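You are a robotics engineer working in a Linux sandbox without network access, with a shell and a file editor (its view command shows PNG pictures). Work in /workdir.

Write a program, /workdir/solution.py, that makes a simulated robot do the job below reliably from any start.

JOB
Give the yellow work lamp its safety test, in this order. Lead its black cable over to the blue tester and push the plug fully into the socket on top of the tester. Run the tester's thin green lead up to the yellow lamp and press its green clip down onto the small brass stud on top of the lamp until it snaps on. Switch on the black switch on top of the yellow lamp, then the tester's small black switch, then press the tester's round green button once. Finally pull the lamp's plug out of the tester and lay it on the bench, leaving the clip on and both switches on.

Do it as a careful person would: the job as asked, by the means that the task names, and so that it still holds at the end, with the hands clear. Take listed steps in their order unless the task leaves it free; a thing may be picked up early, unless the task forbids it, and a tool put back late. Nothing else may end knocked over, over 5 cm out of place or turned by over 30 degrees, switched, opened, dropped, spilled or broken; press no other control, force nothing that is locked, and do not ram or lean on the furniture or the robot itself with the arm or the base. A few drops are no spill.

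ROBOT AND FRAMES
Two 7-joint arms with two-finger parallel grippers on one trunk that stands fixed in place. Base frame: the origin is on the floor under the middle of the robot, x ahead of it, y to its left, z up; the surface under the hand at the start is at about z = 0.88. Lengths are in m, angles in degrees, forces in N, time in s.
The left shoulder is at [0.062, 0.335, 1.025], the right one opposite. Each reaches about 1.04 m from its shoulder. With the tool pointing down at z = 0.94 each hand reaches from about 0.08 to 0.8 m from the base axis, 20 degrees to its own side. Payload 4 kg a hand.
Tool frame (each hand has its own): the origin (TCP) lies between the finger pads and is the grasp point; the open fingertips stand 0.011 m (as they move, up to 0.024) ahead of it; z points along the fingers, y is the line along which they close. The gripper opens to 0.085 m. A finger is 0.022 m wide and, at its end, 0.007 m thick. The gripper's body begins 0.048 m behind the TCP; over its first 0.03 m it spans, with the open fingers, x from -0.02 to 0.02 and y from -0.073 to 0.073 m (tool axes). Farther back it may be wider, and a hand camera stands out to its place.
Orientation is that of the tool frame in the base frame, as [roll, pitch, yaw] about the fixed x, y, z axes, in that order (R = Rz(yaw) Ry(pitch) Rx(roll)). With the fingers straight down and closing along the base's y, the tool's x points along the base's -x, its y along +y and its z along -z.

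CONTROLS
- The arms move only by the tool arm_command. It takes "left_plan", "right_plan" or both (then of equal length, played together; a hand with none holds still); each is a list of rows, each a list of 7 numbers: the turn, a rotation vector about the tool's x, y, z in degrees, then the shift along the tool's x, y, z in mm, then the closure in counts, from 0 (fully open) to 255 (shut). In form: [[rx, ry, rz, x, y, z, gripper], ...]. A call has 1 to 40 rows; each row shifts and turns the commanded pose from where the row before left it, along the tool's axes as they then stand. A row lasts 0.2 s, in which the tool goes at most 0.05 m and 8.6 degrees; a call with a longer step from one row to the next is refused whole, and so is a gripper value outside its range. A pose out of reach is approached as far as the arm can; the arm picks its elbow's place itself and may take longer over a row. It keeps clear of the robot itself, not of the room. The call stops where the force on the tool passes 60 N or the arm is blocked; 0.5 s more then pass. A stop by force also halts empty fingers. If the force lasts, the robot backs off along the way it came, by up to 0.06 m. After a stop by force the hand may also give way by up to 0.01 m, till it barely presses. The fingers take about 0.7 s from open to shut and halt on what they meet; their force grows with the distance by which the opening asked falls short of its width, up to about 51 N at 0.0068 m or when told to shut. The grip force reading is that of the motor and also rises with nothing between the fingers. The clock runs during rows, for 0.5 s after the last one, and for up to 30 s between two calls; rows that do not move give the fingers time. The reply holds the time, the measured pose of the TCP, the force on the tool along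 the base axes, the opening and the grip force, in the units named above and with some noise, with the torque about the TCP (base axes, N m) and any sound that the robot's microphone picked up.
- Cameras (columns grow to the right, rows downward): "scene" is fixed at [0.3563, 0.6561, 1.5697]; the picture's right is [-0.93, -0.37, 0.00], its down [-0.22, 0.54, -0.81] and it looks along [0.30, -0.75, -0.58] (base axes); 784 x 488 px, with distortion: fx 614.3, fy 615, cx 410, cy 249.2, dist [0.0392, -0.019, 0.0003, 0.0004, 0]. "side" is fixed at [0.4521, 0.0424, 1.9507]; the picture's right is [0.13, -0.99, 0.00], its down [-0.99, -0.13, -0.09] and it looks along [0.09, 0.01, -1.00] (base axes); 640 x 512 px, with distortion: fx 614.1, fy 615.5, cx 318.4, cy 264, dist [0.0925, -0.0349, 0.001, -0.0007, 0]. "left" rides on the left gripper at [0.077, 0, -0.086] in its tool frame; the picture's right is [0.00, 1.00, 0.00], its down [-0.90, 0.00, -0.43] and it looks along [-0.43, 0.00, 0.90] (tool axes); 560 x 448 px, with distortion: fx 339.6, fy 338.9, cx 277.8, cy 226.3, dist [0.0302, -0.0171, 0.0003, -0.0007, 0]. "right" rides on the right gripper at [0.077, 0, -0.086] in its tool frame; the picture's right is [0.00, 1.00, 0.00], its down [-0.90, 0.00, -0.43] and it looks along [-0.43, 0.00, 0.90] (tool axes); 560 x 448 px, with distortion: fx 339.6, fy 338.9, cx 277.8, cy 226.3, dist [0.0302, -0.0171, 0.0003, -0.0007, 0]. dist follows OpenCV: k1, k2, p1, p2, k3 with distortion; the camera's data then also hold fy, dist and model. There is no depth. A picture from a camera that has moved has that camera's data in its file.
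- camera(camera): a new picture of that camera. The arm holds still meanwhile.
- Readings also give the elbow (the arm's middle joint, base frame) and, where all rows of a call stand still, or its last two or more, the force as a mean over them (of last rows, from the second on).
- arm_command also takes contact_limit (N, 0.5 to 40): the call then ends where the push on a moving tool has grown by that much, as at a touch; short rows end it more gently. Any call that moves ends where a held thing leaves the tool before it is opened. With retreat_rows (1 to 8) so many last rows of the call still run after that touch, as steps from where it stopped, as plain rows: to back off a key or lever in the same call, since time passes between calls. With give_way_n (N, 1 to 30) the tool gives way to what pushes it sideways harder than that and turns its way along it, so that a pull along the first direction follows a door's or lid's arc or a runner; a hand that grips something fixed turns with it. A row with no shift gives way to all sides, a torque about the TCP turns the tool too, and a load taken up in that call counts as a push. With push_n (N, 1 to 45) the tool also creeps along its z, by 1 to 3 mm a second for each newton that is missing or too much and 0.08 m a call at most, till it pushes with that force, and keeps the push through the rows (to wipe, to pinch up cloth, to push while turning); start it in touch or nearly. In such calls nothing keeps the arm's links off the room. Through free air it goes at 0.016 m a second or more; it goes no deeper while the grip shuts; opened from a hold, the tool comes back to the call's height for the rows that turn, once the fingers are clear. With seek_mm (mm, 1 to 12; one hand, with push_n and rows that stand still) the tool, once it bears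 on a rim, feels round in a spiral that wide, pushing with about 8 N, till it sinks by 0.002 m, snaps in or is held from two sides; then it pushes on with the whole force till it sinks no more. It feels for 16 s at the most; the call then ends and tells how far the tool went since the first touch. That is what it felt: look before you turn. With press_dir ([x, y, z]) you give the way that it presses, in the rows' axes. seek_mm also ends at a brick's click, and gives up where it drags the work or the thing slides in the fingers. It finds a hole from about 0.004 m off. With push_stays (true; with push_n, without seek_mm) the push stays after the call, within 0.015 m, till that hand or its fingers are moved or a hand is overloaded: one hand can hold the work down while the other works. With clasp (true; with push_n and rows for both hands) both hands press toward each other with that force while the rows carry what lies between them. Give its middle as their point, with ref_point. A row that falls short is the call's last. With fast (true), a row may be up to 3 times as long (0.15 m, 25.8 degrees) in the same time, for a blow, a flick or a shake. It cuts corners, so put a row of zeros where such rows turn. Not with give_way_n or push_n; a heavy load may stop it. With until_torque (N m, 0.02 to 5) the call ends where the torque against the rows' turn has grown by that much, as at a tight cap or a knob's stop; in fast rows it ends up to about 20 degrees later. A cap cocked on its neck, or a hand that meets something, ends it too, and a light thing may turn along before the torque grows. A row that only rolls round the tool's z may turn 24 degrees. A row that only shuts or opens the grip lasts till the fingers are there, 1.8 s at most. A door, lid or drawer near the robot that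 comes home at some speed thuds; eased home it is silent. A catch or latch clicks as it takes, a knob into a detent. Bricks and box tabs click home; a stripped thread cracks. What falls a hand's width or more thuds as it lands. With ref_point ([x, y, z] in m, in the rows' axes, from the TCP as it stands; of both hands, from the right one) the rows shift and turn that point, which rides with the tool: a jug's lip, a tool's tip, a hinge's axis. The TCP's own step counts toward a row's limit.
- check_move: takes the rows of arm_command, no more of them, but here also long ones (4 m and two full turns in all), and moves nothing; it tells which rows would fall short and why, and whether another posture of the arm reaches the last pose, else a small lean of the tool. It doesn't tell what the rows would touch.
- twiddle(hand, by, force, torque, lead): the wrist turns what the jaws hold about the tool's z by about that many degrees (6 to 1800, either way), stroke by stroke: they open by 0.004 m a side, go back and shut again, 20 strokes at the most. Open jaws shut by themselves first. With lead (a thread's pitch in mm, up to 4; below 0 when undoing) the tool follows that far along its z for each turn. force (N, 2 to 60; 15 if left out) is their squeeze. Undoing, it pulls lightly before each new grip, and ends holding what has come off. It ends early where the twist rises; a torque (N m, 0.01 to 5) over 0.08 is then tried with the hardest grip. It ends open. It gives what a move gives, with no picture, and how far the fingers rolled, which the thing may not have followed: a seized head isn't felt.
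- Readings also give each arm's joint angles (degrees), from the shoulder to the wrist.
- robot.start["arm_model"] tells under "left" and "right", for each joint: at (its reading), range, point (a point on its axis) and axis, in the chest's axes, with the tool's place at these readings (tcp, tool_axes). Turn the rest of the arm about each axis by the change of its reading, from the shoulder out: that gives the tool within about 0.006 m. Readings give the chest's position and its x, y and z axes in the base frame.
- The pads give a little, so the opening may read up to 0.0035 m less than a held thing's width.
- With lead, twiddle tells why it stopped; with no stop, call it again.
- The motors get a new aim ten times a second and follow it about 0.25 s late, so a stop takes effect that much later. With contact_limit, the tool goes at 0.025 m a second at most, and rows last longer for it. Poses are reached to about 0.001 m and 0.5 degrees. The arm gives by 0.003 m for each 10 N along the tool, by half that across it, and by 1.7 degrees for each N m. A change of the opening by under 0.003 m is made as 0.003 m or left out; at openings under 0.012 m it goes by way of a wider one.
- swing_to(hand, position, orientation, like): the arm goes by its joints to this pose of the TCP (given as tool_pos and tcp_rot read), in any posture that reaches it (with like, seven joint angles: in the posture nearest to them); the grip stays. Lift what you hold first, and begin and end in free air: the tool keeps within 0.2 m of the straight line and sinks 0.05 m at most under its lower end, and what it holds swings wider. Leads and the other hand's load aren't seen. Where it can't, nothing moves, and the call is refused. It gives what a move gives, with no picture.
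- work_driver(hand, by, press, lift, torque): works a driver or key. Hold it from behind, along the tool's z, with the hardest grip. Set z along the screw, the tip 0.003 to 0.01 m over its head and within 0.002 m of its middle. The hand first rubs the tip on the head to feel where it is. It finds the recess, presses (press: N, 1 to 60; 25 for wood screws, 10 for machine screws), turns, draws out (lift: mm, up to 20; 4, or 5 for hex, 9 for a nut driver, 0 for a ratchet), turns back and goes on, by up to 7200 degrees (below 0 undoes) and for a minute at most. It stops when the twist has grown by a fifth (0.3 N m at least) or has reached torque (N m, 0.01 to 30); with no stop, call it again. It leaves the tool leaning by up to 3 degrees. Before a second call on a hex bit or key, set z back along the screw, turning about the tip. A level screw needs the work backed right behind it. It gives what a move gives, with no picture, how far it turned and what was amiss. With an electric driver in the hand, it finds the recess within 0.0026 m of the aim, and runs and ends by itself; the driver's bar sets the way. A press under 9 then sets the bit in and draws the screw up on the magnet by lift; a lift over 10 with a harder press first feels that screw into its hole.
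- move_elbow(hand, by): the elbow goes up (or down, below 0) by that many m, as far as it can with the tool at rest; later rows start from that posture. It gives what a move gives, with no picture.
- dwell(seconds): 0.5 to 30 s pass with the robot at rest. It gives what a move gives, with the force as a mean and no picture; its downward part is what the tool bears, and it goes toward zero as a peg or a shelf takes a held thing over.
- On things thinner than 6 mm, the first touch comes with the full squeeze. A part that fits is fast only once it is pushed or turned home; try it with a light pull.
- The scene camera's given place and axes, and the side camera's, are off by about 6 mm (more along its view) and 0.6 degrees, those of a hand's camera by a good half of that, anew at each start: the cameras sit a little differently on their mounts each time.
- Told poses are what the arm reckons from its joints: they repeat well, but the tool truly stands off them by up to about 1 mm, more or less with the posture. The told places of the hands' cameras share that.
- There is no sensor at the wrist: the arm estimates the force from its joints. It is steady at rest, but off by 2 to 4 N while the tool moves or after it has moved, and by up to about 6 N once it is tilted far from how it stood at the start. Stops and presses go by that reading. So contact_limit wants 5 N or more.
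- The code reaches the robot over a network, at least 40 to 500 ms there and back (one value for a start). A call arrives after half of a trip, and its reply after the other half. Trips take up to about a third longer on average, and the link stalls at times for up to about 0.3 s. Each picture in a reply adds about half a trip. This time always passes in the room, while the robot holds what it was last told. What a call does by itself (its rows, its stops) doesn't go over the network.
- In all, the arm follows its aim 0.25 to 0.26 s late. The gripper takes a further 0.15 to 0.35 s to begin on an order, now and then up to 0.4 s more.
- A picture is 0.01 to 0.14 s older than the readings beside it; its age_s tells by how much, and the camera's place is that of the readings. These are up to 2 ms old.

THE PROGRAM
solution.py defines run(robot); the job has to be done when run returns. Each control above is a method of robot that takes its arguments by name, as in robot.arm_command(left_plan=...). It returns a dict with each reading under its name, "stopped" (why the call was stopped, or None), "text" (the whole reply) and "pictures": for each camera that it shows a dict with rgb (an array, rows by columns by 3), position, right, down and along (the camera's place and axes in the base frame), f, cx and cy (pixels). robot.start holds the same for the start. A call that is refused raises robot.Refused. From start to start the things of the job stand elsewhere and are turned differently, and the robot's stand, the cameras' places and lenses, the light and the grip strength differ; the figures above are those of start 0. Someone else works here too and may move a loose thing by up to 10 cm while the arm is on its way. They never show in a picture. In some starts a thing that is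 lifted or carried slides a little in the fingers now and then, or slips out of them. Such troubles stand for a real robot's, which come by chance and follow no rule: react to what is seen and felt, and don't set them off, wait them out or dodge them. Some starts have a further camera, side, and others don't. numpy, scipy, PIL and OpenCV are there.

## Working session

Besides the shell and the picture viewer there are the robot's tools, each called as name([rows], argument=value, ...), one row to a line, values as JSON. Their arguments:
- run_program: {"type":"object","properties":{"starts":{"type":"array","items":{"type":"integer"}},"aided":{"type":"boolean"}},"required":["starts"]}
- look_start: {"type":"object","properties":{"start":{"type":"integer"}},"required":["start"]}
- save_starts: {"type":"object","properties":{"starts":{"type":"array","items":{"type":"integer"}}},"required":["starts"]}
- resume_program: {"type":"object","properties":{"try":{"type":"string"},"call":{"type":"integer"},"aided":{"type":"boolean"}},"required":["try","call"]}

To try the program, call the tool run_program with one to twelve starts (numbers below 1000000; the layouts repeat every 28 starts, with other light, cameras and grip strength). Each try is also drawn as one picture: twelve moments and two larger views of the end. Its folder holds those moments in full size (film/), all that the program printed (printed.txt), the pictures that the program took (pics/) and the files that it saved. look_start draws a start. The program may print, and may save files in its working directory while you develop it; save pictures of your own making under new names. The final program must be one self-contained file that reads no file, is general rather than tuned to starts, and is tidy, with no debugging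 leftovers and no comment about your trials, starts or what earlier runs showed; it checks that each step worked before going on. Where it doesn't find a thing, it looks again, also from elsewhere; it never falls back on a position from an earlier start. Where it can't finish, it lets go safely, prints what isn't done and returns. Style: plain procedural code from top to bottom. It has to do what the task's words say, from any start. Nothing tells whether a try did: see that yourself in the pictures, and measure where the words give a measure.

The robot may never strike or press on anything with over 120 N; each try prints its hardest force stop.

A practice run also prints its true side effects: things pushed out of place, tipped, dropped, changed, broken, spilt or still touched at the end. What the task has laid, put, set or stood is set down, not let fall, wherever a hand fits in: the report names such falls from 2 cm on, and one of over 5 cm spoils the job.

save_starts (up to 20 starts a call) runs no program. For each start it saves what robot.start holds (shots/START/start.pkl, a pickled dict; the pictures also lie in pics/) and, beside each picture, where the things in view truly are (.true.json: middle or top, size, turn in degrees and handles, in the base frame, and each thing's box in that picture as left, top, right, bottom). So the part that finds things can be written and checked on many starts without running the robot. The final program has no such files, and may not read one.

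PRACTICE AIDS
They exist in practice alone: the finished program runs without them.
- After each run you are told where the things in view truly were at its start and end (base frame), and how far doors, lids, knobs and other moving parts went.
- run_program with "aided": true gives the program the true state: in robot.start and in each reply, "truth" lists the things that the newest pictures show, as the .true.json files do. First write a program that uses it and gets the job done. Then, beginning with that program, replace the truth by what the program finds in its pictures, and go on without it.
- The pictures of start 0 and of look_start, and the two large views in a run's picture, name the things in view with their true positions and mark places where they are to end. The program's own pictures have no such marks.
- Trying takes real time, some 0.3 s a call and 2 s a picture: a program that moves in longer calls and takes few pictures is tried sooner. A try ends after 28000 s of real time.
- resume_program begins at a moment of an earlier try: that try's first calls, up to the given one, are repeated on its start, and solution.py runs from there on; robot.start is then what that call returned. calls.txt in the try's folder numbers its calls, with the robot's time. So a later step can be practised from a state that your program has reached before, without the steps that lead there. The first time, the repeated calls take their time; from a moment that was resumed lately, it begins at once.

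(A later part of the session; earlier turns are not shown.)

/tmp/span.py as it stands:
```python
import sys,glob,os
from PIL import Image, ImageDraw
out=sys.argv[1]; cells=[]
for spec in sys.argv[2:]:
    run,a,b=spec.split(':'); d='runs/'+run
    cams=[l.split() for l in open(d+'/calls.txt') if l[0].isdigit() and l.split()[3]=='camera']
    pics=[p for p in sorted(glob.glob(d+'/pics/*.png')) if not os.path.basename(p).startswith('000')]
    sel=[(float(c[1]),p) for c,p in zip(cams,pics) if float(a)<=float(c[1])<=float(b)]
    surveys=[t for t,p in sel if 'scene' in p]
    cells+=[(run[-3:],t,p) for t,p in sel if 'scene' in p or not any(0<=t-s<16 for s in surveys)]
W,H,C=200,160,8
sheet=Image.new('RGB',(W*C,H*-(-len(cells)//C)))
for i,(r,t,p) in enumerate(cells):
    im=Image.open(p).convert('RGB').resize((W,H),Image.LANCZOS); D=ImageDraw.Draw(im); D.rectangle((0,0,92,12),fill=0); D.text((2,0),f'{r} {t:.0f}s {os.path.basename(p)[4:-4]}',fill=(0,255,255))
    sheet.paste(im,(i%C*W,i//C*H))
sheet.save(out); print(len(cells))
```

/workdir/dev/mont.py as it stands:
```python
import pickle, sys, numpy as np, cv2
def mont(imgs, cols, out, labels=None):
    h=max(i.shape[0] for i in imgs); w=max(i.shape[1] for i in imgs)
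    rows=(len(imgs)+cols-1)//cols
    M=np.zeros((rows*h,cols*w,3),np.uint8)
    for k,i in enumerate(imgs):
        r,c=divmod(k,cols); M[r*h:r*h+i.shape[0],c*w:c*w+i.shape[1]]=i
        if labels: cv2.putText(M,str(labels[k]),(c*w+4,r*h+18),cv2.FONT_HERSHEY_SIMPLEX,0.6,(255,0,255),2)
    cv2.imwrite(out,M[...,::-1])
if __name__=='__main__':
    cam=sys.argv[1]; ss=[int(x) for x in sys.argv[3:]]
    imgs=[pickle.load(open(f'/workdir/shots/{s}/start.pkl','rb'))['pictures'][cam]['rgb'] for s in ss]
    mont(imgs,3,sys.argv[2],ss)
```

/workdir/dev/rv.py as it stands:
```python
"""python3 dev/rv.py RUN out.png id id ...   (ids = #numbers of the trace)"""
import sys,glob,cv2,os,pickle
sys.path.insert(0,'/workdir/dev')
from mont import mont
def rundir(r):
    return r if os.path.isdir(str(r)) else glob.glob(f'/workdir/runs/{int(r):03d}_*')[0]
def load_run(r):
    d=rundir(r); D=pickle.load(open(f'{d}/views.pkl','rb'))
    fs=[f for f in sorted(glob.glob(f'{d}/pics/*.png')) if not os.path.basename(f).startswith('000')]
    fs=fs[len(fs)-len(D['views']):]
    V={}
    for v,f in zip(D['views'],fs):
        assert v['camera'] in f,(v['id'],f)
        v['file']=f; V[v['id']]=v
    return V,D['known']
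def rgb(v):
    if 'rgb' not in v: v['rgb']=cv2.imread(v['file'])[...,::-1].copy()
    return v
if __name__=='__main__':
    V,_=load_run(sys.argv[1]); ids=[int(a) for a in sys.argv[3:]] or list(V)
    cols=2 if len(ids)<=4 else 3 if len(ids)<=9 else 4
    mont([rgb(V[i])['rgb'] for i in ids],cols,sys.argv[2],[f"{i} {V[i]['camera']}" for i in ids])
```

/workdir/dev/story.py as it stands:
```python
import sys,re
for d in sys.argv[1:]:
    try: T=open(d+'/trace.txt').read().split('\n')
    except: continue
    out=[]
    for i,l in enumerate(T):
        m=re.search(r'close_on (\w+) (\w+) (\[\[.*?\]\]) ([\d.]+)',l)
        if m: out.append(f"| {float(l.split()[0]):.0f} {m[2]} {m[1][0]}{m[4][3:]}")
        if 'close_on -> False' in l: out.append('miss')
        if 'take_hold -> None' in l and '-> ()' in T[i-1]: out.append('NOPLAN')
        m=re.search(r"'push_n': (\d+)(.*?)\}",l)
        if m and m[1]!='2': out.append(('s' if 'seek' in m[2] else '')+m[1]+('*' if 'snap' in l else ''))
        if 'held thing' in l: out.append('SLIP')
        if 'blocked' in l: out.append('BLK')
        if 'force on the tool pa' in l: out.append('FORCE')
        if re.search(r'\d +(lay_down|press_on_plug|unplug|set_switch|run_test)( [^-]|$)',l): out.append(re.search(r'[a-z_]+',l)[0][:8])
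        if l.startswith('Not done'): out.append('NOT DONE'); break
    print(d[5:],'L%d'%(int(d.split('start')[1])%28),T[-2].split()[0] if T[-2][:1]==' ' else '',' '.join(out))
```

run_program(starts=[440,160,439,132,327,428])

```text
start 440: the program ran to its end; ended at 472 s after 220 calls; force stops 0; side effects: none; picture: runs/058_start440/film.png
truly, at the start (base frame, m): yellow task lamp plug middle [0.742, 0.139, 0.898], turned -145.0 degrees; test outlet on top of the appliance tester middle [0.55, -0.245, 0.958], turned 90.0 degrees; yellow task lamp middle [0.765, 0.007, 0.967], turned -55.0 degrees; yellow task lamp switch middle [0.761, 0.004, 1.06], turned to -0.0 degrees (shut 0.0, open 60.0); appliance tester power switch middle [0.515, -0.085, 0.95], turned to -0.0 degrees (shut 0.0, open 60.0); appliance tester test button middle [0.52, -0.14, 0.944], slid to -0.0 (shut 0.0, open 0.004); red task lamp switch middle [0.595, 0.38, 1.06], turned to -0.0 degrees (shut 0.0, open 60.0); red task lamp middle [0.6, 0.38, 0.967], turned -90.0 degrees; green earth clip middle [0.47, 0.07, 0.897], turned -90.0 degrees; earth test lead middle [0.409, -0.084, 0.883]; electrician bench first drawer middle [0.476, 0.16, 0.762], slid to 0.0 (shut 0.0, open 0.34); voltage pen switch middle [0.367, -0.382, 0.908], turned to -0.0 degrees (shut 0.0, open 60.0); white flex offcut middle [0.332, -0.025, 0.883]; yellow task lamp lead middle [0.695, 0.136, 0.92]; cross screwdriver middle [0.703, -0.3, 1.465], turned -92.0 degrees; red task lamp lead middle [0.747, 0.319, 0.899]
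truly, at the end (base frame, m): yellow task lamp plug middle [0.55, -0.245, 0.979], turned 90.0 degrees; test outlet on top of the appliance tester middle [0.55, -0.245, 0.958], turned 90.0 degrees; yellow task lamp middle [0.764, 0.01, 0.967], turned -65.0 degrees; yellow task lamp switch middle [0.76, 0.008, 1.06], turned to 0.0 degrees (shut 0.0, open 60.0); appliance tester power switch middle [0.515, -0.085, 0.95], turned to 0.0 degrees (shut 0.0, open 60.0); appliance tester test button middle [0.52, -0.14, 0.944], slid to -0.0 (shut 0.0, open 0.004); red task lamp switch middle [0.595, 0.38, 1.06], turned to -0.0 degrees (shut 0.0, open 60.0); heat gun dial middle [0.456, -0.65, 1.095], turned to 0.0 degrees (shut 0.0, open 120.0); ceiling rose middle [0.71, 0.36, 1.467], turned -89.0 degrees; cross screwdriver middle [0.703, -0.3, 1.465], turned -92.0 degrees; red task lamp middle [0.6, 0.38, 0.967], turned -90.0 degrees; ceiling rose middle [0.71, 0.26, 1.467], turned -89.0 degrees; voltage pen switch middle [0.367, -0.382, 0.908], turned to -0.0 degrees (shut 0.0, open 60.0); voltage pen middle [0.358, -0.435, 0.891], turned 170.0 degrees; ceiling rose middle [0.71, 0.16, 1.467], turned -88.0 degrees; flat screwdriver middle [0.77, -0.3, 1.465], turned -92.0 degrees
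truly, parts that move: yellow task lamp switch turns from 0 (shut) to 60 (open) degrees: -0 at the start, -0 to 60 on the way, 0 at the end; appliance tester power switch turns from 0 (shut) to 60 (open) degrees: -0 at the start, -0 to 60 on the way, 0 at the end; appliance tester test button slides from 0 (shut) to 4 (open) mm: -0 at the start, -0 to -0 on the way, -0 at the end; red task lamp switch turns from 0 (shut) to 60 (open) degrees: -0 at the start, -0 to -0 on the way, -0 at the end; electrician bench first drawer slides from 0 (shut) to 340 (open) mm: 0 at the start, 0 to 0 on the way, 0 at the end; voltage pen switch turns from 0 (shut) to 60 (open) degrees: -0 at the start, -0 to -0 on the way, -0 at the end; heat gun dial turns from 0 (shut) to 120 (open) degrees: 0 at the start, 0 to 0 on the way, 0 at the end; electrician bench second drawer slides from 0 (shut) to 340 (open) mm: 0 at the start, 0 to 0 on the way, 0 at the end
Done: find the tester and the lamp
early True True
Done: plug the lamp into the tester
Done: keep both switches off till the clip is on
Not done: snap the clip onto the stud
Not done: keep both switches off till their turn
Not done: switch the lamp on
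Not done: switch the tester on
Not done: press the test button
Not done: unplug the lamp and lay the plug on the bench
Not done: see that the clip and both switches are still on

start 160: the program ran to its end; ended at 454 s after 236 calls; force stops 0; side effects: none; picture: runs/058_start160/film.png
truly, at the start (base frame, m): yellow task lamp plug middle [0.742, 0.139, 0.898], turned -145.0 degrees; test outlet on top of the appliance tester middle [0.55, -0.245, 0.958], turned 90.0 degrees; yellow task lamp middle [0.765, 0.007, 0.967], turned -55.0 degrees; yellow task lamp switch middle [0.761, 0.004, 1.06], turned to -0.0 degrees (shut 0.0, open 60.0); appliance tester power switch middle [0.515, -0.085, 0.95], turned to -0.0 degrees (shut 0.0, open 60.0); appliance tester test button middle [0.52, -0.14, 0.944], slid to -0.0 (shut 0.0, open 0.004); voltage pen switch middle [0.367, -0.383, 0.908], turned to -0.0 degrees (shut 0.0, open 60.0); red task lamp switch middle [0.595, 0.38, 1.06], turned to -0.0 degrees (shut 0.0, open 60.0); voltage pen middle [0.357, -0.435, 0.891], turned 170.0 degrees; red task lamp middle [0.6, 0.38, 0.967], turned -90.0 degrees; heat gun dial middle [0.455, -0.65, 1.095], turned to 0.0 degrees (shut 0.0, open 120.0); earth test lead middle [0.409, -0.084, 0.883]; green earth clip middle [0.47, 0.07, 0.897], turned -90.0 degrees; electrician bench second drawer middle [0.476, -0.362, 0.762], slid to 0.0 (shut 0.0, open 0.34); white flex offcut middle [0.332, -0.025, 0.883]; electrician bench first drawer middle [0.476, 0.159, 0.762], slid to 0.0 (shut 0.0, open 0.34)
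truly, at the end (base frame, m): yellow task lamp plug middle [0.55, -0.245, 0.979], turned 90.0 degrees; test outlet on top of the appliance tester middle [0.55, -0.245, 0.958], turned 90.0 degrees; yellow task lamp middle [0.741, -0.178, 0.967], turned 53.0 degrees; yellow task lamp switch middle [0.745, -0.181, 1.06], turned to 0.0 degrees (shut 0.0, open 60.0); appliance tester power switch middle [0.515, -0.085, 0.95], turned to 0.0 degrees (shut 0.0, open 60.0); appliance tester test button middle [0.52, -0.14, 0.944], slid to -0.0 (shut 0.0, open 0.004); red task lamp switch middle [0.595, 0.38, 1.06], turned to -0.0 degrees (shut 0.0, open 60.0); heat gun dial middle [0.455, -0.65, 1.095], turned to 0.0 degrees (shut 0.0, open 120.0); cross screwdriver middle [0.703, -0.3, 1.465], turned -92.0 degrees; red task lamp middle [0.6, 0.38, 0.967], turned -90.0 degrees; yellow task lamp lead middle [0.63, -0.215, 1.019]; box of cable clips middle [0.697, -0.492, 1.472], turned -92.0 degrees; voltage pen switch middle [0.367, -0.383, 0.908], turned to -0.0 degrees (shut 0.0, open 60.0); voltage pen middle [0.357, -0.435, 0.891], turned 170.0 degrees; ceiling rose middle [0.71, 0.16, 1.467], turned -88.0 degrees; flat screwdriver middle [0.77, -0.3, 1.465], turned -92.0 degrees
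truly, parts that move: yellow task lamp switch turns from 0 (shut) to 60 (open) degrees: -0 at the start, -0 to 60 on the way, 0 at the end; appliance tester power switch turns from 0 (shut) to 60 (open) degrees: -0 at the start, -0 to 60 on the way, 0 at the end; appliance tester test button slides from 0 (shut) to 4 (open) mm: -0 at the start, -0 to -0 on the way, -0 at the end; voltage pen switch turns from 0 (shut) to 60 (open) degrees: -0 at the start, -0 to -0 on the way, -0 at the end; red task lamp switch turns from 0 (shut) to 60 (open) degrees: -0 at the start, -0 to -0 on the way, -0 at the end; heat gun dial turns from 0 (shut) to 120 (open) degrees: 0 at the start, 0 to 0 on the way, 0 at the end; electrician bench second drawer slides from 0 (shut) to 340 (open) mm: 0 at the start, 0 to 0 on the way, 0 at the end; electrician bench first drawer slides from 0 (shut) to 340 (open) mm: 0 at the start, 0 to 0 on the way, 0 at the end
Done: find the tester and the lamp
early True True
Done: plug the lamp into the tester
Done: keep both switches off till the clip is on
Not done: snap the clip onto the stud
Not done: keep both switches off till their turn
Not done: switch the lamp on
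Not done: switch the tester on
Not done: press the test button
Not done: unplug the lamp and lay the plug on the bench
Not done: see that the clip and both switches are still on

start 439: the program ran to its end; ended at 378 s after 161 calls; force stops 0; side effects: none; picture: runs/058_start439/film.png
truly, at the start (base frame, m): yellow task lamp plug middle [0.792, 0.241, 0.902], turned 73.0 degrees; test outlet on top of the appliance tester middle [0.55, -0.195, 0.958], turned 90.0 degrees; yellow task lamp middle [0.746, 0.103, 0.967], turned -162.0 degrees; yellow task lamp switch middle [0.744, 0.108, 1.06], turned to -0.0 degrees (shut 0.0, open 60.0); appliance tester power switch middle [0.515, -0.035, 0.95], turned to -0.0 degrees (shut 0.0, open 60.0); appliance tester test button middle [0.52, -0.09, 0.944], slid to -0.0 (shut 0.0, open 0.004); voltage pen switch middle [0.367, -0.333, 0.908], turned to -0.0 degrees (shut 0.0, open 60.0); voltage pen middle [0.357, -0.385, 0.891], turned 170.0 degrees; heat gun dial middle [0.455, -0.6, 1.095], turned to 0.0 degrees (shut 0.0, open 120.0); electrician bench second drawer middle [0.476, -0.312, 0.762], slid to 0.0 (shut 0.0, open 0.34); earth test lead middle [0.409, -0.034, 0.883]; red task lamp switch middle [0.595, 0.43, 1.06], turned to -0.0 degrees (shut 0.0, open 60.0); heat gun lead middle [0.712, -0.528, 1.041]; white flex offcut middle [0.332, 0.025, 0.883]
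truly, at the end (base frame, m): yellow task lamp plug middle [0.55, -0.195, 0.979], turned 90.0 degrees; test outlet on top of the appliance tester middle [0.55, -0.195, 0.958], turned 90.0 degrees; yellow task lamp middle [0.745, 0.102, 0.967], turned -156.0 degrees; yellow task lamp switch middle [0.743, 0.107, 1.06], turned to 0.0 degrees (shut 0.0, open 60.0); appliance tester power switch middle [0.515, -0.035, 0.95], turned to 0.0 degrees (shut 0.0, open 60.0); appliance tester test button middle [0.52, -0.09, 0.944], slid to -0.0 (shut 0.0, open 0.004); red task lamp switch middle [0.595, 0.43, 1.06], turned to -0.0 degrees (shut 0.0, open 60.0); heat gun dial middle [0.455, -0.6, 1.095], turned to 0.0 degrees (shut 0.0, open 120.0); ceiling rose middle [0.71, 0.41, 1.467], turned -89.0 degrees; ceiling rose middle [0.71, 0.31, 1.467], turned -89.0 degrees; box of cable clips middle [0.697, -0.442, 1.472], turned -92.0 degrees; red task lamp middle [0.6, 0.43, 0.967], turned -90.0 degrees; cross screwdriver middle [0.703, -0.25, 1.465], turned -92.0 degrees; voltage pen switch middle [0.367, -0.333, 0.908], turned to -0.0 degrees (shut 0.0, open 60.0); ceiling rose middle [0.71, 0.21, 1.467], turned -88.0 degrees; voltage pen middle [0.357, -0.385, 0.891], turned 170.0 degrees
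truly, parts that move: yellow task lamp switch turns from 0 (shut) to 60 (open) degrees: -0 at the start, -0 to 59.7 on the way, 0 at the end; appliance tester power switch turns from 0 (shut) to 60 (open) degrees: -0 at the start, -0 to 60 on the way, 0 at the end; appliance tester test button slides from 0 (shut) to 4 (open) mm: -0 at the start, -0 to -0 on the way, -0 at the end; voltage pen switch turns from 0 (shut) to 60 (open) degrees: -0 at the start, -0 to -0 on the way, -0 at the end; heat gun dial turns from 0 (shut) to 120 (open) degrees: 0 at the start, 0 to 0 on the way, 0 at the end; electrician bench second drawer slides from 0 (shut) to 340 (open) mm: 0 at the start, 0 to 0 on the way, 0 at the end; red task lamp switch turns from 0 (shut) to 60 (open) degrees: -0 at the start, -0 to -0 on the way, -0 at the end; electrician bench first drawer slides from 0 (shut) to 340 (open) mm: 0 at the start, 0 to 0 on the way, 0 at the end
Done: find the tester and the lamp
early True True
Done: plug the lamp into the tester
Done: keep both switches off till the clip is on
Not done: snap the clip onto the stud
Not done: keep both switches off till their turn
Not done: switch the lamp on
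Not done: switch the tester on
Not done: press the test button
Not done: unplug the lamp and lay the plug on the bench
Not done: see that the clip and both switches are still on

start 132: the program ran to its end; ended at 409 s after 191 calls; force stops 0; side effects: none; picture: runs/058_start132/film.png
truly, at the start (base frame, m): yellow task lamp plug middle [0.742, 0.139, 0.898], turned -145.0 degrees; test outlet on top of the appliance tester middle [0.55, -0.245, 0.958], turned 90.0 degrees; yellow task lamp middle [0.765, 0.007, 0.967], turned -55.0 degrees; yellow task lamp switch middle [0.761, 0.004, 1.06], turned to -0.0 degrees (shut 0.0, open 60.0); appliance tester power switch middle [0.515, -0.085, 0.95], turned to -0.0 degrees (shut 0.0, open 60.0); appliance tester test button middle [0.52, -0.14, 0.944], slid to -0.0 (shut 0.0, open 0.004); red task lamp switch middle [0.595, 0.38, 1.06], turned to -0.0 degrees (shut 0.0, open 60.0); red task lamp middle [0.6, 0.38, 0.967], turned -90.0 degrees; green earth clip middle [0.47, 0.07, 0.897], turned -90.0 degrees; earth test lead middle [0.409, -0.084, 0.883]; electrician bench first drawer middle [0.476, 0.16, 0.762], slid to 0.0 (shut 0.0, open 0.34); voltage pen switch middle [0.367, -0.382, 0.908], turned to -0.0 degrees (shut 0.0, open 60.0); white flex offcut middle [0.332, -0.025, 0.883]; cross screwdriver middle [0.703, -0.3, 1.465], turned -92.0 degrees; yellow task lamp lead middle [0.695, 0.136, 0.92]; hank of earth sleeving middle [0.717, -0.095, 1.461], turned -90.0 degrees
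truly, at the end (base frame, m): yellow task lamp plug middle [0.55, -0.245, 0.979], turned -90.0 degrees; test outlet on top of the appliance tester middle [0.55, -0.245, 0.958], turned 90.0 degrees; yellow task lamp middle [0.765, 0.006, 0.967], turned -66.0 degrees; yellow task lamp switch middle [0.76, 0.004, 1.06], turned to 0.0 degrees (shut 0.0, open 60.0); appliance tester power switch middle [0.515, -0.085, 0.95], turned to 0.0 degrees (shut 0.0, open 60.0); appliance tester test button middle [0.52, -0.14, 0.944], slid to -0.0 (shut 0.0, open 0.004); red task lamp switch middle [0.595, 0.38, 1.06], turned to -0.0 degrees (shut 0.0, open 60.0); heat gun dial middle [0.456, -0.65, 1.095], turned to 0.0 degrees (shut 0.0, open 120.0); ceiling rose middle [0.71, 0.36, 1.467], turned -89.0 degrees; cross screwdriver middle [0.703, -0.3, 1.465], turned -92.0 degrees; red task lamp middle [0.6, 0.38, 0.967], turned -90.0 degrees; ceiling rose middle [0.71, 0.26, 1.467], turned -89.0 degrees; voltage pen switch middle [0.367, -0.382, 0.908], turned to -0.0 degrees (shut 0.0, open 60.0); box of cable clips middle [0.697, -0.491, 1.472], turned -92.0 degrees; voltage pen middle [0.358, -0.435, 0.891], turned 170.0 degrees; ceiling rose middle [0.71, 0.16, 1.467], turned -88.0 degrees
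truly, parts that move: yellow task lamp switch turns from 0 (shut) to 60 (open) degrees: -0 at the start, -0 to 60 on the way, 0 at the end; appliance tester power switch turns from 0 (shut) to 60 (open) degrees: -0 at the start, -0 to 60 on the way, 0 at the end; appliance tester test button slides from 0 (shut) to 4 (open) mm: -0 at the start, -0 to -0 on the way, -0 at the end; red task lamp switch turns from 0 (shut) to 60 (open) degrees: -0 at the start, -0 to -0 on the way, -0 at the end; electrician bench first drawer slides from 0 (shut) to 340 (open) mm: 0 at the start, 0 to 0 on the way, 0 at the end; voltage pen switch turns from 0 (shut) to 60 (open) degrees: -0 at the start, -0 to -0 on the way, -0 at the end; heat gun dial turns from 0 (shut) to 120 (open) degrees: 0 at the start, 0 to 0 on the way, 0 at the end; electrician bench second drawer slides from 0 (shut) to 340 (open) mm: 0 at the start, 0 to 0 on the way, 0 at the end
Done: find the tester and the lamp
early True True
Done: plug the lamp into the tester
Done: keep both switches off till the clip is on
Not done: snap the clip onto the stud
Not done: keep both switches off till their turn
Not done: switch the lamp on
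Not done: switch the tester on
Not done: press the test button
Not done: unplug the lamp and lay the plug on the bench
Not done: see that the clip and both switches are still on

start 327: the program ran to its end; ended at 357 s after 147 calls; force stops 0; side effects: none; picture: runs/058_start327/film.png
truly, at the start (base frame, m): yellow task lamp plug middle [0.792, 0.241, 0.902], turned 73.0 degrees; test outlet on top of the appliance tester middle [0.55, -0.195, 0.958], turned 90.0 degrees; yellow task lamp middle [0.746, 0.103, 0.967], turned -162.0 degrees; yellow task lamp switch middle [0.744, 0.108, 1.06], turned to -0.0 degrees (shut 0.0, open 60.0); appliance tester power switch middle [0.515, -0.035, 0.95], turned to -0.0 degrees (shut 0.0, open 60.0); appliance tester test button middle [0.52, -0.09, 0.944], slid to -0.0 (shut 0.0, open 0.004); voltage pen switch middle [0.367, -0.333, 0.908], turned to -0.0 degrees (shut 0.0, open 60.0); voltage pen middle [0.357, -0.385, 0.891], turned 170.0 degrees; heat gun dial middle [0.455, -0.6, 1.095], turned to 0.0 degrees (shut 0.0, open 120.0); electrician bench second drawer middle [0.476, -0.312, 0.762], slid to 0.0 (shut 0.0, open 0.34); earth test lead middle [0.409, -0.034, 0.883]; heat gun lead middle [0.712, -0.528, 1.041]; green earth clip middle [0.47, 0.12, 0.897], turned -90.0 degrees; ceiling rose middle [0.71, 0.21, 1.467], turned -88.0 degrees; white flex offcut middle [0.332, 0.025, 0.883]; red task lamp switch middle [0.595, 0.43, 1.06], turned to -0.0 degrees (shut 0.0, open 60.0)
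truly, at the end (base frame, m): yellow task lamp plug middle [0.55, -0.195, 0.979], turned 90.0 degrees; test outlet on top of the appliance tester middle [0.55, -0.195, 0.958], turned 90.0 degrees; yellow task lamp middle [0.744, 0.101, 0.967], turned -157.0 degrees; yellow task lamp switch middle [0.742, 0.105, 1.06], turned to 0.0 degrees (shut 0.0, open 60.0); appliance tester power switch middle [0.515, -0.035, 0.95], turned to 0.0 degrees (shut 0.0, open 60.0); appliance tester test button middle [0.52, -0.09, 0.944], slid to -0.0 (shut 0.0, open 0.004); red task lamp switch middle [0.595, 0.43, 1.06], turned to -0.0 degrees (shut 0.0, open 60.0); heat gun dial middle [0.455, -0.6, 1.095], turned to 0.0 degrees (shut 0.0, open 120.0); ceiling rose middle [0.71, 0.41, 1.467], turned -89.0 degrees; ceiling rose middle [0.71, 0.31, 1.467], turned -89.0 degrees; red task lamp middle [0.6, 0.43, 0.967], turned -90.0 degrees; cross screwdriver middle [0.703, -0.25, 1.465], turned -92.0 degrees; voltage pen switch middle [0.367, -0.333, 0.908], turned to -0.0 degrees (shut 0.0, open 60.0); ceiling rose middle [0.71, 0.21, 1.467], turned -88.0 degrees; voltage pen middle [0.357, -0.385, 0.891], turned 170.0 degrees; heat gun lead middle [0.712, -0.528, 1.041]
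truly, parts that move: yellow task lamp switch turns from 0 (shut) to 60 (open) degrees: -0 at the start, -0 to 60 on the way, 0 at the end; appliance tester power switch turns from 0 (shut) to 60 (open) degrees: -0 at the start, -0 to 60 on the way, 0 at the end; appliance tester test button slides from 0 (shut) to 4 (open) mm: -0 at the start, -0 to -0 on the way, -0 at the end; voltage pen switch turns from 0 (shut) to 60 (open) degrees: -0 at the start, -0 to -0 on the way, -0 at the end; heat gun dial turns from 0 (shut) to 120 (open) degrees: 0 at the start, 0 to 0 on the way, 0 at the end; electrician bench second drawer slides from 0 (shut) to 340 (open) mm: 0 at the start, 0 to 0 on the way, 0 at the end; red task lamp switch turns from 0 (shut) to 60 (open) degrees: -0 at the start, -0 to -0 on the way, -0 at the end; electrician bench first drawer slides from 0 (shut) to 340 (open) mm: 0 at the start, 0 to 0 on the way, 0 at the end
Done: find the tester and the lamp
early True True
Done: plug the lamp into the tester
Done: keep both switches off till the clip is on
Not done: snap the clip onto the stud
Not done: keep both switches off till their turn
Not done: switch the lamp on
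Not done: switch the tester on
Not done: press the test button
Not done: unplug the lamp and lay the plug on the bench
Not done: see that the clip and both switches are still on

start 428: the program ran to its end; ended at 277 s after 114 calls; force stops 0; side effects: none; picture: runs/058_start428/film.png
truly, at the start (base frame, m): yellow task lamp plug middle [0.879, 0.124, 0.902], turned 178.0 degrees; test outlet on top of the appliance tester middle [0.65, -0.195, 0.958], turned 90.0 degrees; yellow task lamp middle [0.539, 0.28, 0.967], turned 72.0 degrees; yellow task lamp switch middle [0.544, 0.278, 1.06], turned to -0.0 degrees (shut 0.0, open 60.0); appliance tester power switch middle [0.615, -0.035, 0.95], turned to -0.0 degrees (shut 0.0, open 60.0); appliance tester test button middle [0.62, -0.09, 0.944], slid to -0.0 (shut 0.0, open 0.004); voltage pen switch middle [0.467, -0.333, 0.908], turned to -0.0 degrees (shut 0.0, open 60.0); voltage pen middle [0.457, -0.385, 0.891], turned 170.0 degrees; heat gun dial middle [0.555, -0.6, 1.095], turned to 0.0 degrees (shut 0.0, open 120.0); earth test lead middle [0.509, -0.034, 0.883]; electrician bench second drawer middle [0.576, -0.312, 0.762], slid to 0.0 (shut 0.0, open 0.34); white flex offcut middle [0.432, 0.025, 0.883]
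truly, at the end (base frame, m): yellow task lamp plug middle [0.65, -0.195, 0.979], turned 90.0 degrees; test outlet on top of the appliance tester middle [0.65, -0.195, 0.958], turned 90.0 degrees; yellow task lamp middle [0.551, 0.244, 0.967], turned 49.0 degrees; yellow task lamp switch middle [0.555, 0.241, 1.06], turned to 0.0 degrees (shut 0.0, open 60.0); appliance tester power switch middle [0.615, -0.035, 0.95], turned to 0.0 degrees (shut 0.0, open 60.0); appliance tester test button middle [0.62, -0.09, 0.944], slid to -0.0 (shut 0.0, open 0.004); heat gun dial middle [0.555, -0.6, 1.095], turned to 0.0 degrees (shut 0.0, open 120.0); red task lamp switch middle [0.695, 0.43, 1.06], turned to -0.0 degrees (shut 0.0, open 60.0); voltage pen switch middle [0.467, -0.333, 0.908], turned to -0.0 degrees (shut 0.0, open 60.0); voltage pen middle [0.457, -0.385, 0.891], turned 170.0 degrees; red task lamp middle [0.7, 0.43, 0.967], turned -90.0 degrees; ceiling rose middle [0.81, 0.41, 1.467], turned -89.0 degrees; ceiling rose middle [0.81, 0.31, 1.467], turned -89.0 degrees
truly, parts that move: yellow task lamp switch turns from 0 (shut) to 60 (open) degrees: -0 at the start, -0 to 60 on the way, 0 at the end; appliance tester power switch turns from 0 (shut) to 60 (open) degrees: -0 at the start, -0 to 60 on the way, 0 at the end; appliance tester test button slides from 0 (shut) to 4 (open) mm: -0 at the start, -0 to -0 on the way, -0 at the end; voltage pen switch turns from 0 (shut) to 60 (open) degrees: -0 at the start, -0 to -0 on the way, -0 at the end; heat gun dial turns from 0 (shut) to 120 (open) degrees: 0 at the start, 0 to 0 on the way, 0 at the end; electrician bench second drawer slides from 0 (shut) to 340 (open) mm: 0 at the start, 0 to 0 on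 the way, 0 at the end; red task lamp switch turns from 0 (shut) to 60 (open) degrees: -0 at the start, -0 to -0 on the way, -0 at the end; electrician bench first drawer slides from 0 (shut) to 340 (open) mm: 0 at the start, 0 to 0 on the way, 0 at the end
Done: find the tester and the lamp
early True True
Done: plug the lamp into the tester
Done: keep both switches off till the clip is on
Not done: snap the clip onto the stud
Not done: keep both switches off till their turn
Not done: switch the lamp on
Not done: switch the tester on
Not done: press the test button
Not done: unplug the lamp and lay the plug on the bench
Not done: see that the clip and both switches are still on
```

```bash
cd /workdir; python3 dev/story.py runs/058_*; grep -nE "close_on|lay_down|take_hold|put_away|insert_plug|shut_empty|lead_round|carry_by|WINDING|spread" runs/058_start160/trace.txt | cut -c1-190 | head -90
```

```text
058_start132 L20 409.1 | 66 plug r10 SLIP lay_down | 127 plug r10 lay_down | 223 plug l40 25 45 BLK press_on 25 45* set_swit set_swit set_swit set_swit NOT DONE
058_start160 L20 453.8 | 67 plug r10 lay_down | 143 plug r36 miss | 188 plug r36 lay_down | 255 plug r36 25 45* set_swit set_swit set_swit set_swit NOT DONE
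058_start327 L19 357.1 | 81 plug l36 lay_down | 194 plug r36 25 45* set_swit set_swit set_swit set_swit NOT DONE
058_start428 L8 276.8 | 63 plug l40 25 45* BLK set_swit set_swit set_swit set_swit NOT DONE
058_start439 L19 378.1 | 71 plug l36 SLIP lay_down | 136 plug l36 miss | 185 plug l36 25 45 BLK press_on 25 45* set_swit set_swit set_swit set_swit NOT DONE
058_start440 L20 472.1 | 71 plug r10 SLIP lay_down | 138 plug r10 SLIP lay_down | 205 plug r10 lay_down | 292 plug r36 25 45* set_swit set_swit set_swit set_swit NOT DONE
51:  44.2      WINDING 155
55:  44.2  take_hold plug (([[549.1, -245.0, 989.0] [0.0, 0.0, 90.0]],0),([[549.1, -245.0, 989.0] [-0.0, -0.0, -90.0]],4))
66:  66.6    close_on right plug [[-8.4, -41.1, 15.6] [-148.4, 17.2, -79.7]] 0.010
71:  71.4    close_on -> True
72:  71.4  take_hold -> right cpu 5.3
73:  71.4  insert_plug right
75:  73.2    lead_round_lamp right [[549.1, -245.0, 989.0] [0.0, 0.0, 90.0]]
76:  73.2      carry_by right ([0.655, 0.024, 0.97],[0.655, 0.024, 1.01],[0.655, 0.024, 1.06]..9) [[549.1, -245.0, 989.0] [0.0, 0.0, 90.0]]
79:  76.3      carry_by -> None
80:  76.3    lead_round_lamp -> None
81:  76.3  insert_plug -> False
82:  76.3  put_away right plug (([[549.1, -245.0, 989.0] [0.0, 0.0, 90.0]],0),([[549.1, -245.0, 989.0] [-0.0, -0.0, -90.0]],4))
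83:  76.3    lay_down right plug (([[549.1, -245.0, 989.0] [0.0, 0.0, 90.0]],0),([[549.1, -245.0, 989.0] [-0.0, -0.0, -90.0]],4))
92:  89.2    lay_down -> None cpu 4.5
121: 111.5  put_away -> None cpu 5.5
135: 120.6      WINDING 216
139: 120.6  take_hold plug (([[549.1, -245.0, 989.0] [0.0, 0.0, 90.0]],0),([[549.1, -245.0, 989.0] [-0.0, -0.0, -90.0]],4))
141: 120.6    shut_empty right
143: 128.4    shut_empty -> True
154: 142.7    close_on right plug [[-0.0, 6.8, 12.5] [180.0, -10.0, 90.0]] 0.036
157: 142.7      spread_cable right plug [[603.6, 9.1, 922.4] [-168.0, -21.5, -38.8]] 0.036
160: 146.4      spread_cable -> None
166: 154.6    close_on -> False
167: 154.6  take_hold -> None cpu 6.0
182: 166.1      WINDING 215
186: 166.1  take_hold plug (([[549.1, -245.0, 989.0] [0.0, 0.0, 90.0]],0),([[549.1, -245.0, 989.0] [-0.0, -0.0, -90.0]],4))
188: 166.1    shut_empty right
190: 173.8    shut_empty -> True
199: 187.5    close_on right plug [[0.0, -11.0, 11.0] [180.0, 0.0, 90.0]] 0.036
202: 187.5      spread_cable right plug [[594.6, 18.6, 915.9] [-159.4, -11.1, -35.8]] 0.036
205: 191.0      spread_cable -> None
208: 195.0    close_on -> True
209: 195.0  take_hold -> right cpu 6.2
210: 195.0  insert_plug right
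212: 196.7    lead_round_lamp right [[549.1, -245.0, 989.0] [0.0, 0.0, 90.0]]
213: 196.7    lead_round_lamp -> None
214: 196.7  insert_plug -> False
215: 196.7  put_away right plug (([[549.1, -245.0, 989.0] [0.0, 0.0, 90.0]],0),([[549.1, -245.0, 989.0] [-0.0, -0.0, -90.0]],4))
216: 196.7    lay_down right plug (([[549.1, -245.0, 989.0] [0.0, 0.0, 90.0]],0),([[549.1, -245.0, 989.0] [-0.0, -0.0, -90.0]],4))
226: 212.8    lay_down -> None cpu 4.1
256: 236.1  put_away -> None cpu 4.8
270: 244.3      WINDING 130
274: 244.3  take_hold plug (([[549.1, -245.0, 989.0] [0.0, 0.0, 90.0]],0),([[549.1, -245.0, 989.0] [-0.0, -0.0, -90.0]],4))
276: 244.3    shut_empty right
278: 250.2    shut_empty -> True
282: 254.7    close_on right plug [[0.0, 7.8, 13.5] [-180.0, -30.0, -90.0]] 0.036
285: 254.7      spread_cable right plug [[698.2, -107.6, 925.6] [-179.5, -15.6, -68.6]] 0.036
288: 258.2      spread_cable -> None
291: 261.7    close_on -> True
292: 261.7  take_hold -> right cpu 5.7
293: 261.7  insert_plug right
296: 265.3    lead_round_lamp right [[549.1, -245.0, 989.0] [0.0, 0.0, 90.0]]
297: 265.3    lead_round_lamp -> None
328: 291.7  insert_plug -> True cpu 2.7
331: 291.7  WINDING 50
```

View /workdir/runs/058_start160/film.png

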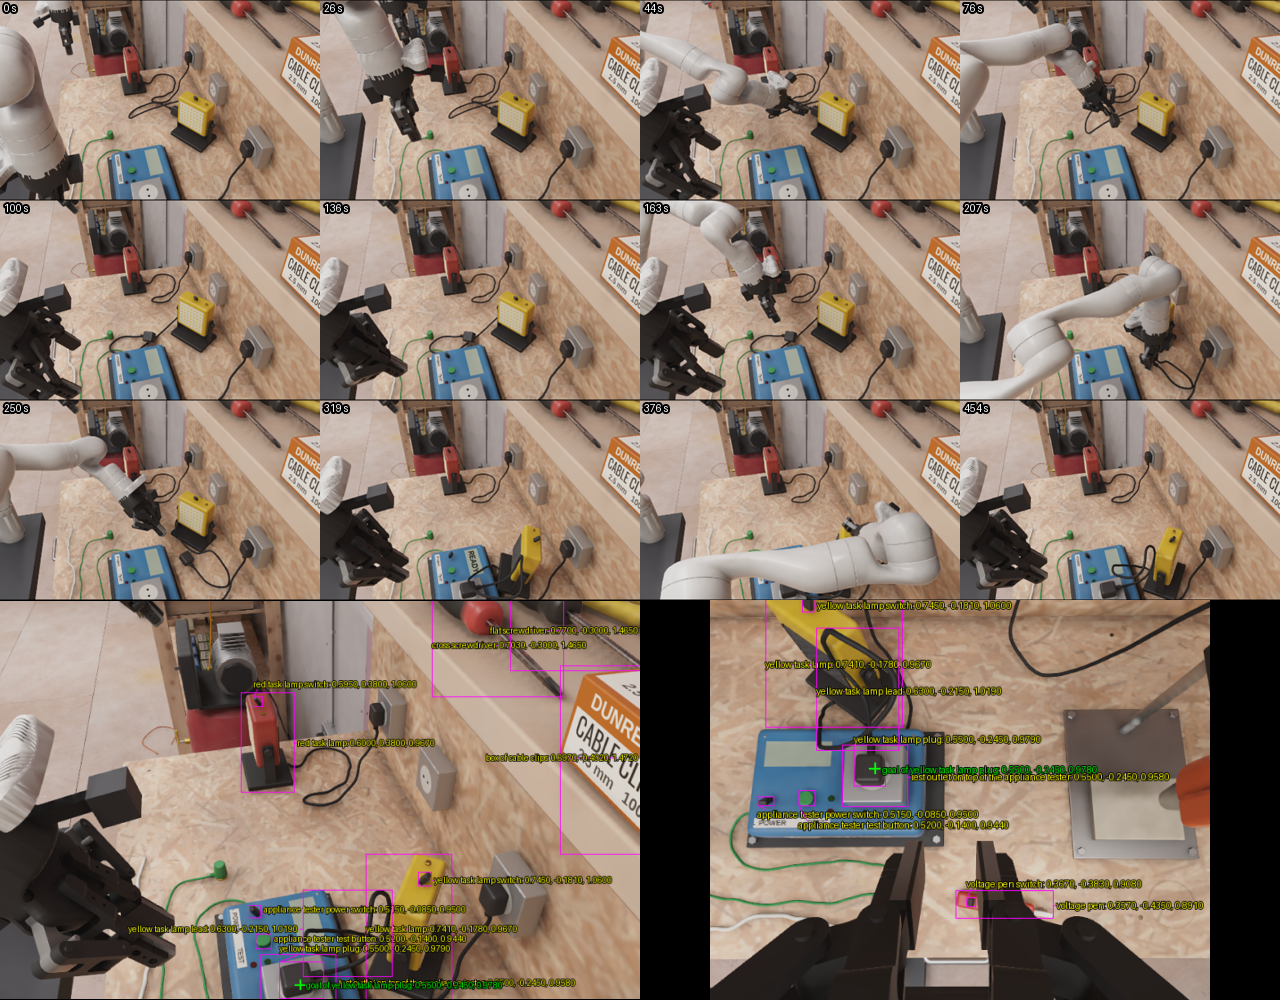

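```bash
cd /workdir; sed -n 274,352p runs/058_start160/trace.txt | cut -c1-200; python3 /tmp/span.py /tmp/a.png 058_start160:238:312
```

```text
 244.3  take_hold plug (([[549.1, -245.0, 989.0] [0.0, 0.0, 90.0]],0),([[549.1, -245.0, 989.0] [-0.0, -0.0, -90.0]],4))
 244.3    plan_carry plug (([[549.1, -245.0, 989.0] [0.0, 0.0, 90.0]],0),([[549.1, -245.0, 989.0] [-0.0, -0.0, -90.0]],4)) -> ((right,[[0.0, 7.8, 13.5] [-180.0, -30.0, -90.0]],0.036),(right,[[0.0, 4.9
 244.3    shut_empty right
 250.2      #127 arm_c R 1  [623.4, -57.8, 1010.4] [-179.9, -50.1, -44.9] q [50, 45, 3, 66, 49, 77, -107] F [-2.5, 1.0, 2.0] w 0.0 
 250.2    shut_empty -> True
 250.2    travel right [[692.1, -94.1, 1048.2] [-179.5, -15.7, -68.5]] -> False cpu 2.4
 254.7    #128 arm_c R 7  [691.8, -94.5, 978.1] [-179.7, -15.7, -68.5] q [26, 60, -6, 22, 21, 99, -95] F [0.4, 1.0, 0.5] w 0.0 
 254.7    travel right [[692.1, -94.1, 978.2] [-179.5, -15.7, -68.5]] -> True
 254.7    close_on right plug [[0.0, 7.8, 13.5] [-180.0, -30.0, -90.0]] 0.036
 254.7      #129 pic right
 254.7      fit (v129) [[699.7, -111.6, 910.2] [14.3, -0.5, 21.6]] (14,8,5..5) -> ([[699.8, -111.4, 910.6] [14.4, -0.4, 21.5]],0.702)
 254.7      spread_cable right plug [[698.2, -107.6, 925.6] [-179.5, -15.6, -68.6]] 0.036
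 256.6        #130 arm_c R 6 {'contact_limit': 6} [693.9, -99.3, 958.6] [-179.7, -15.8, -68.5] q [26, 60, -6, 27, 21, 95, -96] F [-1.5, 1.3, 0.5] w 0.0 
 258.2        #131 arm_c R 1  [693.9, -99.3, 958.6] [-179.7, -15.8, -68.4] q [26, 60, -6, 27, 21, 95, -96] F [-1.4, 1.1, 0.5] w 0.0585 
 258.2      spread_cable -> None
 260.3      #132 arm_c R 8 {'contact_limit': 12} [698.2, -107.7, 925.2] [-179.7, -15.8, -68.4] q [25, 60, -6, 33, 20, 89, -97] F [0.0, -0.5, 1.0] w 0.0585 
 261.7      #133 arm_c R 1  [698.0, -107.4, 925.5] [-179.7, -15.8, -68.4] q [25, 60, -6, 33, 20, 89, -97] F [0.5, 2.2, 0.8] w 0.0364 
 261.7    close_on -> True
 261.7  take_hold -> right cpu 5.7
 261.7  insert_plug right
 261.7    best_goal right plug (([[549.1, -245.0, 989.0] [0.0, 0.0, 90.0]],0),([[549.1, -245.0, 989.0] [-0.0, -0.0, -90.0]],4),([[389.1, -135.0, 897.7] [0.0, -90.0, 0.0]],41.501)..194) -> [[549.1, -24
 265.3    #134 arm_c R 6  [694.7, -100.6, 978.8] [-179.7, -15.8, -68.5] q [26, 60, -5, 22, 20, 99, -94] F [-0.6, 0.7, -1.4] w 0.0364 
 265.3    lead_round_lamp right [[549.1, -245.0, 989.0] [0.0, 0.0, 90.0]]
 265.3    lead_round_lamp -> None
 265.3    lead_over_lever right [[549.1, -245.0, 989.0] [0.0, 0.0, 90.0]]
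 265.3    lead_over_lever -> None
 265.3    bring_in_low right [[549.1, -245.0, 989.0] [0.0, 0.0, 90.0]]
 268.5      #135 arm_c R 12  [541.0, -136.0, 1014.3] [179.9, -30.2, -0.1] q [16, 15, -18, 104, 33, 40, -55] F [4.7, 1.2, 0.4] w 0.036 
 268.5      travel right [[541.3, -135.0, 1014.5] [180.0, -30.0, 0.0]] [[-0.002, 0.0, 0.019, 0.028]] -> True
 268.5      #136 pic right
 268.5      check_hold right plug (v136)
 268.5        fit (v136) [[541.0, -136.0, 1014.3] [179.9, -30.2, -0.1]] (10,6,3..4) -> ([[540.4, -136.1, 1014.9] [179.9, -29.7, -0.1]],0.352)
 268.5        fit (v136) [[541.0, -136.0, 1014.3] [179.9, -30.2, -0.1]] -> ([[540.0, -136.2, 1015.1] [179.8, -31.9, -0.1]],0.361)
 268.5      check_hold -> True
 273.9      #137 arm_c R 13 {'contact_limit': 15} [542.8, -243.5, 1026.6] [179.9, -30.4, 0.0] q [-1, 9, -18, 109, 20, 34, -30] F [3.8, 4.1, -1.4] w 0.036 
 273.9    bring_in_low -> True
 279.4    #138 arm_c L 22  [588.7, -101.1, 1122.0] [179.6, -60.0, -104.7] q [8, 49, -23, 48, -43, 80, 89] F [0.5, 0.6, -1.5] w 0.0853 
 279.4    travel left [[588.1, -101.1, 1121.9] [-180.0, -60.0, -105.0]] None -> True
 279.4    #139 pic left
 279.4    #140 pic right
 279.4    check_hold right plug (v140,v139)
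 279.4      fit (v140,v139) [[542.6, -243.9, 1026.9] [179.9, -30.4, -0.1]] (10,6,3..4) -> ([[542.4, -244.0, 1026.5] [179.9, -28.9, -0.0]],0.519)
 279.4      fit (v140,v139) [[542.6, -243.9, 1026.9] [179.9, -30.4, -0.1]] -> ([[542.5, -244.2, 1026.6] [180.0, -28.0, 0.1]],0.543)
 279.4    check_hold -> True
 280.6    #141 arm_c R 2  [542.1, -244.0, 1026.2] [-180.0, -32.0, -0.2] q [-1, 8, -18, 111, 22, 32, -32] F [3.9, 2.2, -1.4] w 0.036 
 280.6    settle_at right [[542.2, -244.7, 1026.3] [180.0, -31.9, -0.1]] -> True
 280.6    push_plug_home right
 283.1      #142 arm_c R 14 {'contact_limit': 8} [542.6, -244.9, 1013.8] [-180.0, -32.3, -0.5] q [1, 9, -16, 113, 24, 29, -35] F [1.1, 2.0, 2.6] w 0.036 ['stopped in row 10 (right hand): the force on 
 285.0      #143 arm_c R 7 {'push_n': 25} [542.3, -244.8, 1005.5] [-179.9, -32.8, -0.4] q [1, 10, -16, 114, 26, 27, -37] F [-2.5, -3.0, 23.1] w 0.036 
 287.0      #144 arm_c R 7 {'push_n': 45} [542.7, -244.6, 1000.6] [179.9, -33.4, 0.0] q [2, 10, -14, 116, 28, 25, -39] F [-8.3, -7.0, 45.3] w 0.036 ['heard: snap']
 288.6      #145 arm_c R 5 {'push_n': 2} [543.1, -244.7, 1000.9] [179.9, -32.6, 0.0] q [2, 10, -15, 115, 26, 26, -37] F [4.2, 0.0, -0.3] w 0.036 
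 289.9      #146 arm_c R 1  [542.3, -244.5, 1000.9] [-179.9, -32.1, -0.1] q [1, 10, -16, 114, 25, 27, -36] F [2.1, 0.1, 1.8] w 0.0527 
 291.7      #147 arm_c R 6  [520.3, -243.1, 1052.5] [179.9, -32.1, -0.4] q [0, 4, -18, 111, 18, 36, -29] F [6.5, 3.1, -3.7] w 0.0527 
 291.7    push_plug_home -> True
 291.7  insert_plug -> True cpu 2.7
 291.7  #148 pic left
 291.7  #149 pic right
 291.7  WINDING 50
 291.7  socket_is_filled (v148,v149) -> True
 291.7  set_switch tester True
 300.4    #150 arm_c L 16  [420.9, 360.7, 1271.1] [179.9, -34.8, 0.0] q [-12, -16, -1, 88, -7, 73, 11] F [0.6, -1.9, -2.1] w 0.0853 
 300.4    travel left [[420.0, 360.0, 1270.0] [180.0, -35.0, 0.0]] -> True
 300.4    turn_lever right tester True arr(6, 4, 4)
 302.7      #151 arm_c R 7  [490.8, -84.7, 1001.2] [179.9, -23.5, 0.0] q [21, 18, -23, 101, 30, 49, -59] F [2.3, -0.7, 1.6] w 0.0221 
 302.7      travel right [[491.0, -85.0, 1000.5] [180.0, -24.0, 0.0]] -> True
 304.9      #152 arm_c R 8 {'contact_limit': 8} [503.5, -85.2, 968.6] [179.9, -23.4, 0.0] q [21, 21, -21, 103, 33, 44, -62] F [0.2, 0.6, 3.9] w 0.0221 
 306.8      #153 arm_c R 1  [504.1, -85.0, 969.4] [-179.9, -23.4, -0.1] q [21, 21, -21, 103, 33, 44, -61] F [0.7, 0.3, 3.2] w 0.0119 
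 310.0      #154 arm_c R 13  [528.4, -85.2, 972.6] [-179.9, 21.8, 0.3] q [13, 52, -27, 46, 9, 103, -33] F [2.1, 1.9, 1.5] w 0.0119 
 311.1      #155 arm_c R 1  [528.2, -85.1, 970.6] [-179.9, 21.8, 0.3] q [13, 52, -27, 47, 9, 103, -33] F [0.4, 0.2, 0.1] w 0.0218 ['heard: click']
 312.3      #156 arm_c R 3  [534.8, -85.0, 988.7] [-179.9, 21.8, 0.3] q [14, 53, -26, 42, 9, 107, -33] F [0.0, -0.7, -1.7] w 0.0218 
 312.3      #157 pic right
 312.3      fit (v157) [[519.1, -85.0, 941.0] [30.0, -0.0, -90.0]] (4,2) -> ([[519.5, -85.3, 940.7] [29.9, 0.1, -90.0]],0.256)
 312.3      fit (v157) [[519.1, -85.0, 941.0] [-30.0, -0.0, -90.0]] (4,2) -> ([[519.7, -85.5, 940.6] [-30.3, 0.2, -90.3]],0.731)
 312.3      lever_is_over v157 [[519.1, -85.0, 941.0] [-0.0, -0.0, -90.0]] True -> True
 312.3    turn_lever -> True
 312.3  set_switch -> True cpu 4.7
 312.3  set_switch lamp True
 319.3    #158 arm_c R 13  [422.4, -360.4, 1271.4] [179.9, -34.5, 0.1] q [-23, -15, -8, 87, -10, 74, 14] F [0.7, 0.4, 0.9] w 0.0218 
 320.5    #159 arm_c R 3  [422.6, -360.2, 1271.3] [179.9, -34.4, 0.1] q [-23, -15, -8, 87, -10, 74, 14] F [0.6, 0.1, 1.0] w 0.0218 
8
```

View /tmp/a.png

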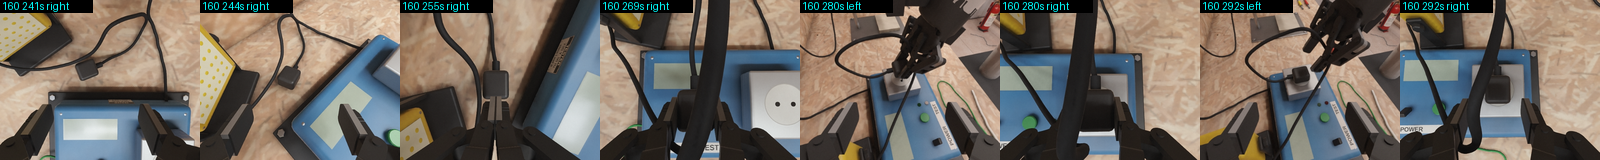

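```bash
cd /workdir; python3 dev/rv.py runs/058_start160 /tmp/a.png 126 129 136 139 148 149; sed -n 352,372p runs/058_start160/trace.txt | cut -c1-200
```

```text
 320.5    #159 arm_c R 3  [422.6, -360.2, 1271.3] [179.9, -34.4, 0.1] q [-23, -15, -8, 87, -10, 74, 14] F [0.6, 0.1, 1.0] w 0.0218 
 321.5    #160 arm_c R 2  [420.1, -359.5, 1270.0] [179.7, -34.9, 0.2] q [-25, -16, -9, 88, -11, 74, 15] F [0.3, 1.2, 1.5] w 0.0218 
 321.5    travel right [[420.0, -360.0, 1270.0] [180.0, -35.0, 0.0]] -> True
 321.5    turn_lever left lamp True arr(6, 4, 4)
 325.8      #161 arm_c L 16  [707.9, -17.0, 1071.8] [-132.9, -79.7, -25.7] q [40, 54, -23, 73, 107, 85, -114] F [-0.9, -2.4, -2.2] w 0.0224 
 326.9      #162 move_ L 0  [709.1, -16.8, 1071.2] [-132.7, -79.8, -25.9] q [43, 53, -17, 73, 104, 82, -115] F [-0.4, -2.8, -2.1] w 0.0224 
 326.9      travel left [[708.9, -17.2, 1071.8] [-132.4, -79.9, -25.9]] -> True
 326.9      #163 pic left
 326.9      fit (v163) [[763.7, 7.0, 879.9] [-0.0, 0.0, -55.7]] -> ([[763.7, 7.0, 879.9] [-0.0, 0.0, -55.7]],0.000)
 326.9    turn_lever -> False
 326.9    look_at_switch lamp
 331.5      #164 arm_c L 16  [420.7, 359.8, 1271.4] [179.9, -35.0, -0.2] q [9, -16, 11, 88, 1, 73, 3] F [-0.4, -0.4, -1.1] w 0.0224 
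 331.5      travel left [[420.0, 360.0, 1270.0] [180.0, -35.0, 0.0]] -> True
 331.5      check_lamp right
 335.5        #165 arm_c R 14  [703.1, -8.6, 1155.0] [180.0, -30.0, 14.7] q [20, 41, -29, 38, 31, 76, -23] F [2.2, 0.0, -0.6] w 0.0218 
 335.5        travel right [[703.5, -9.2, 1154.4] [180.0, -30.0, 15.0]] None -> True
 335.5        #166 pic right
 335.5        fit (v166) [[763.7, 7.0, 879.9] [-0.0, 0.0, -55.7]] (8,5,3..4) -> ([[763.7, 7.0, 879.9] [-0.0, 0.0, -55.7]],0.000)
 335.5        fit (v166) [[763.7, 7.0, 879.9] [-0.0, 0.0, -55.7]] -> ([[763.7, 7.0, 879.9] [-0.0, 0.0, -55.7]],0.000)
 335.5        find_lamp (v166)
 335.5          likely_places (v166) yellow (1.045) -> ([[765.0, -150.0, 1045.0] [0.0, 0.0, 90.0]])
```

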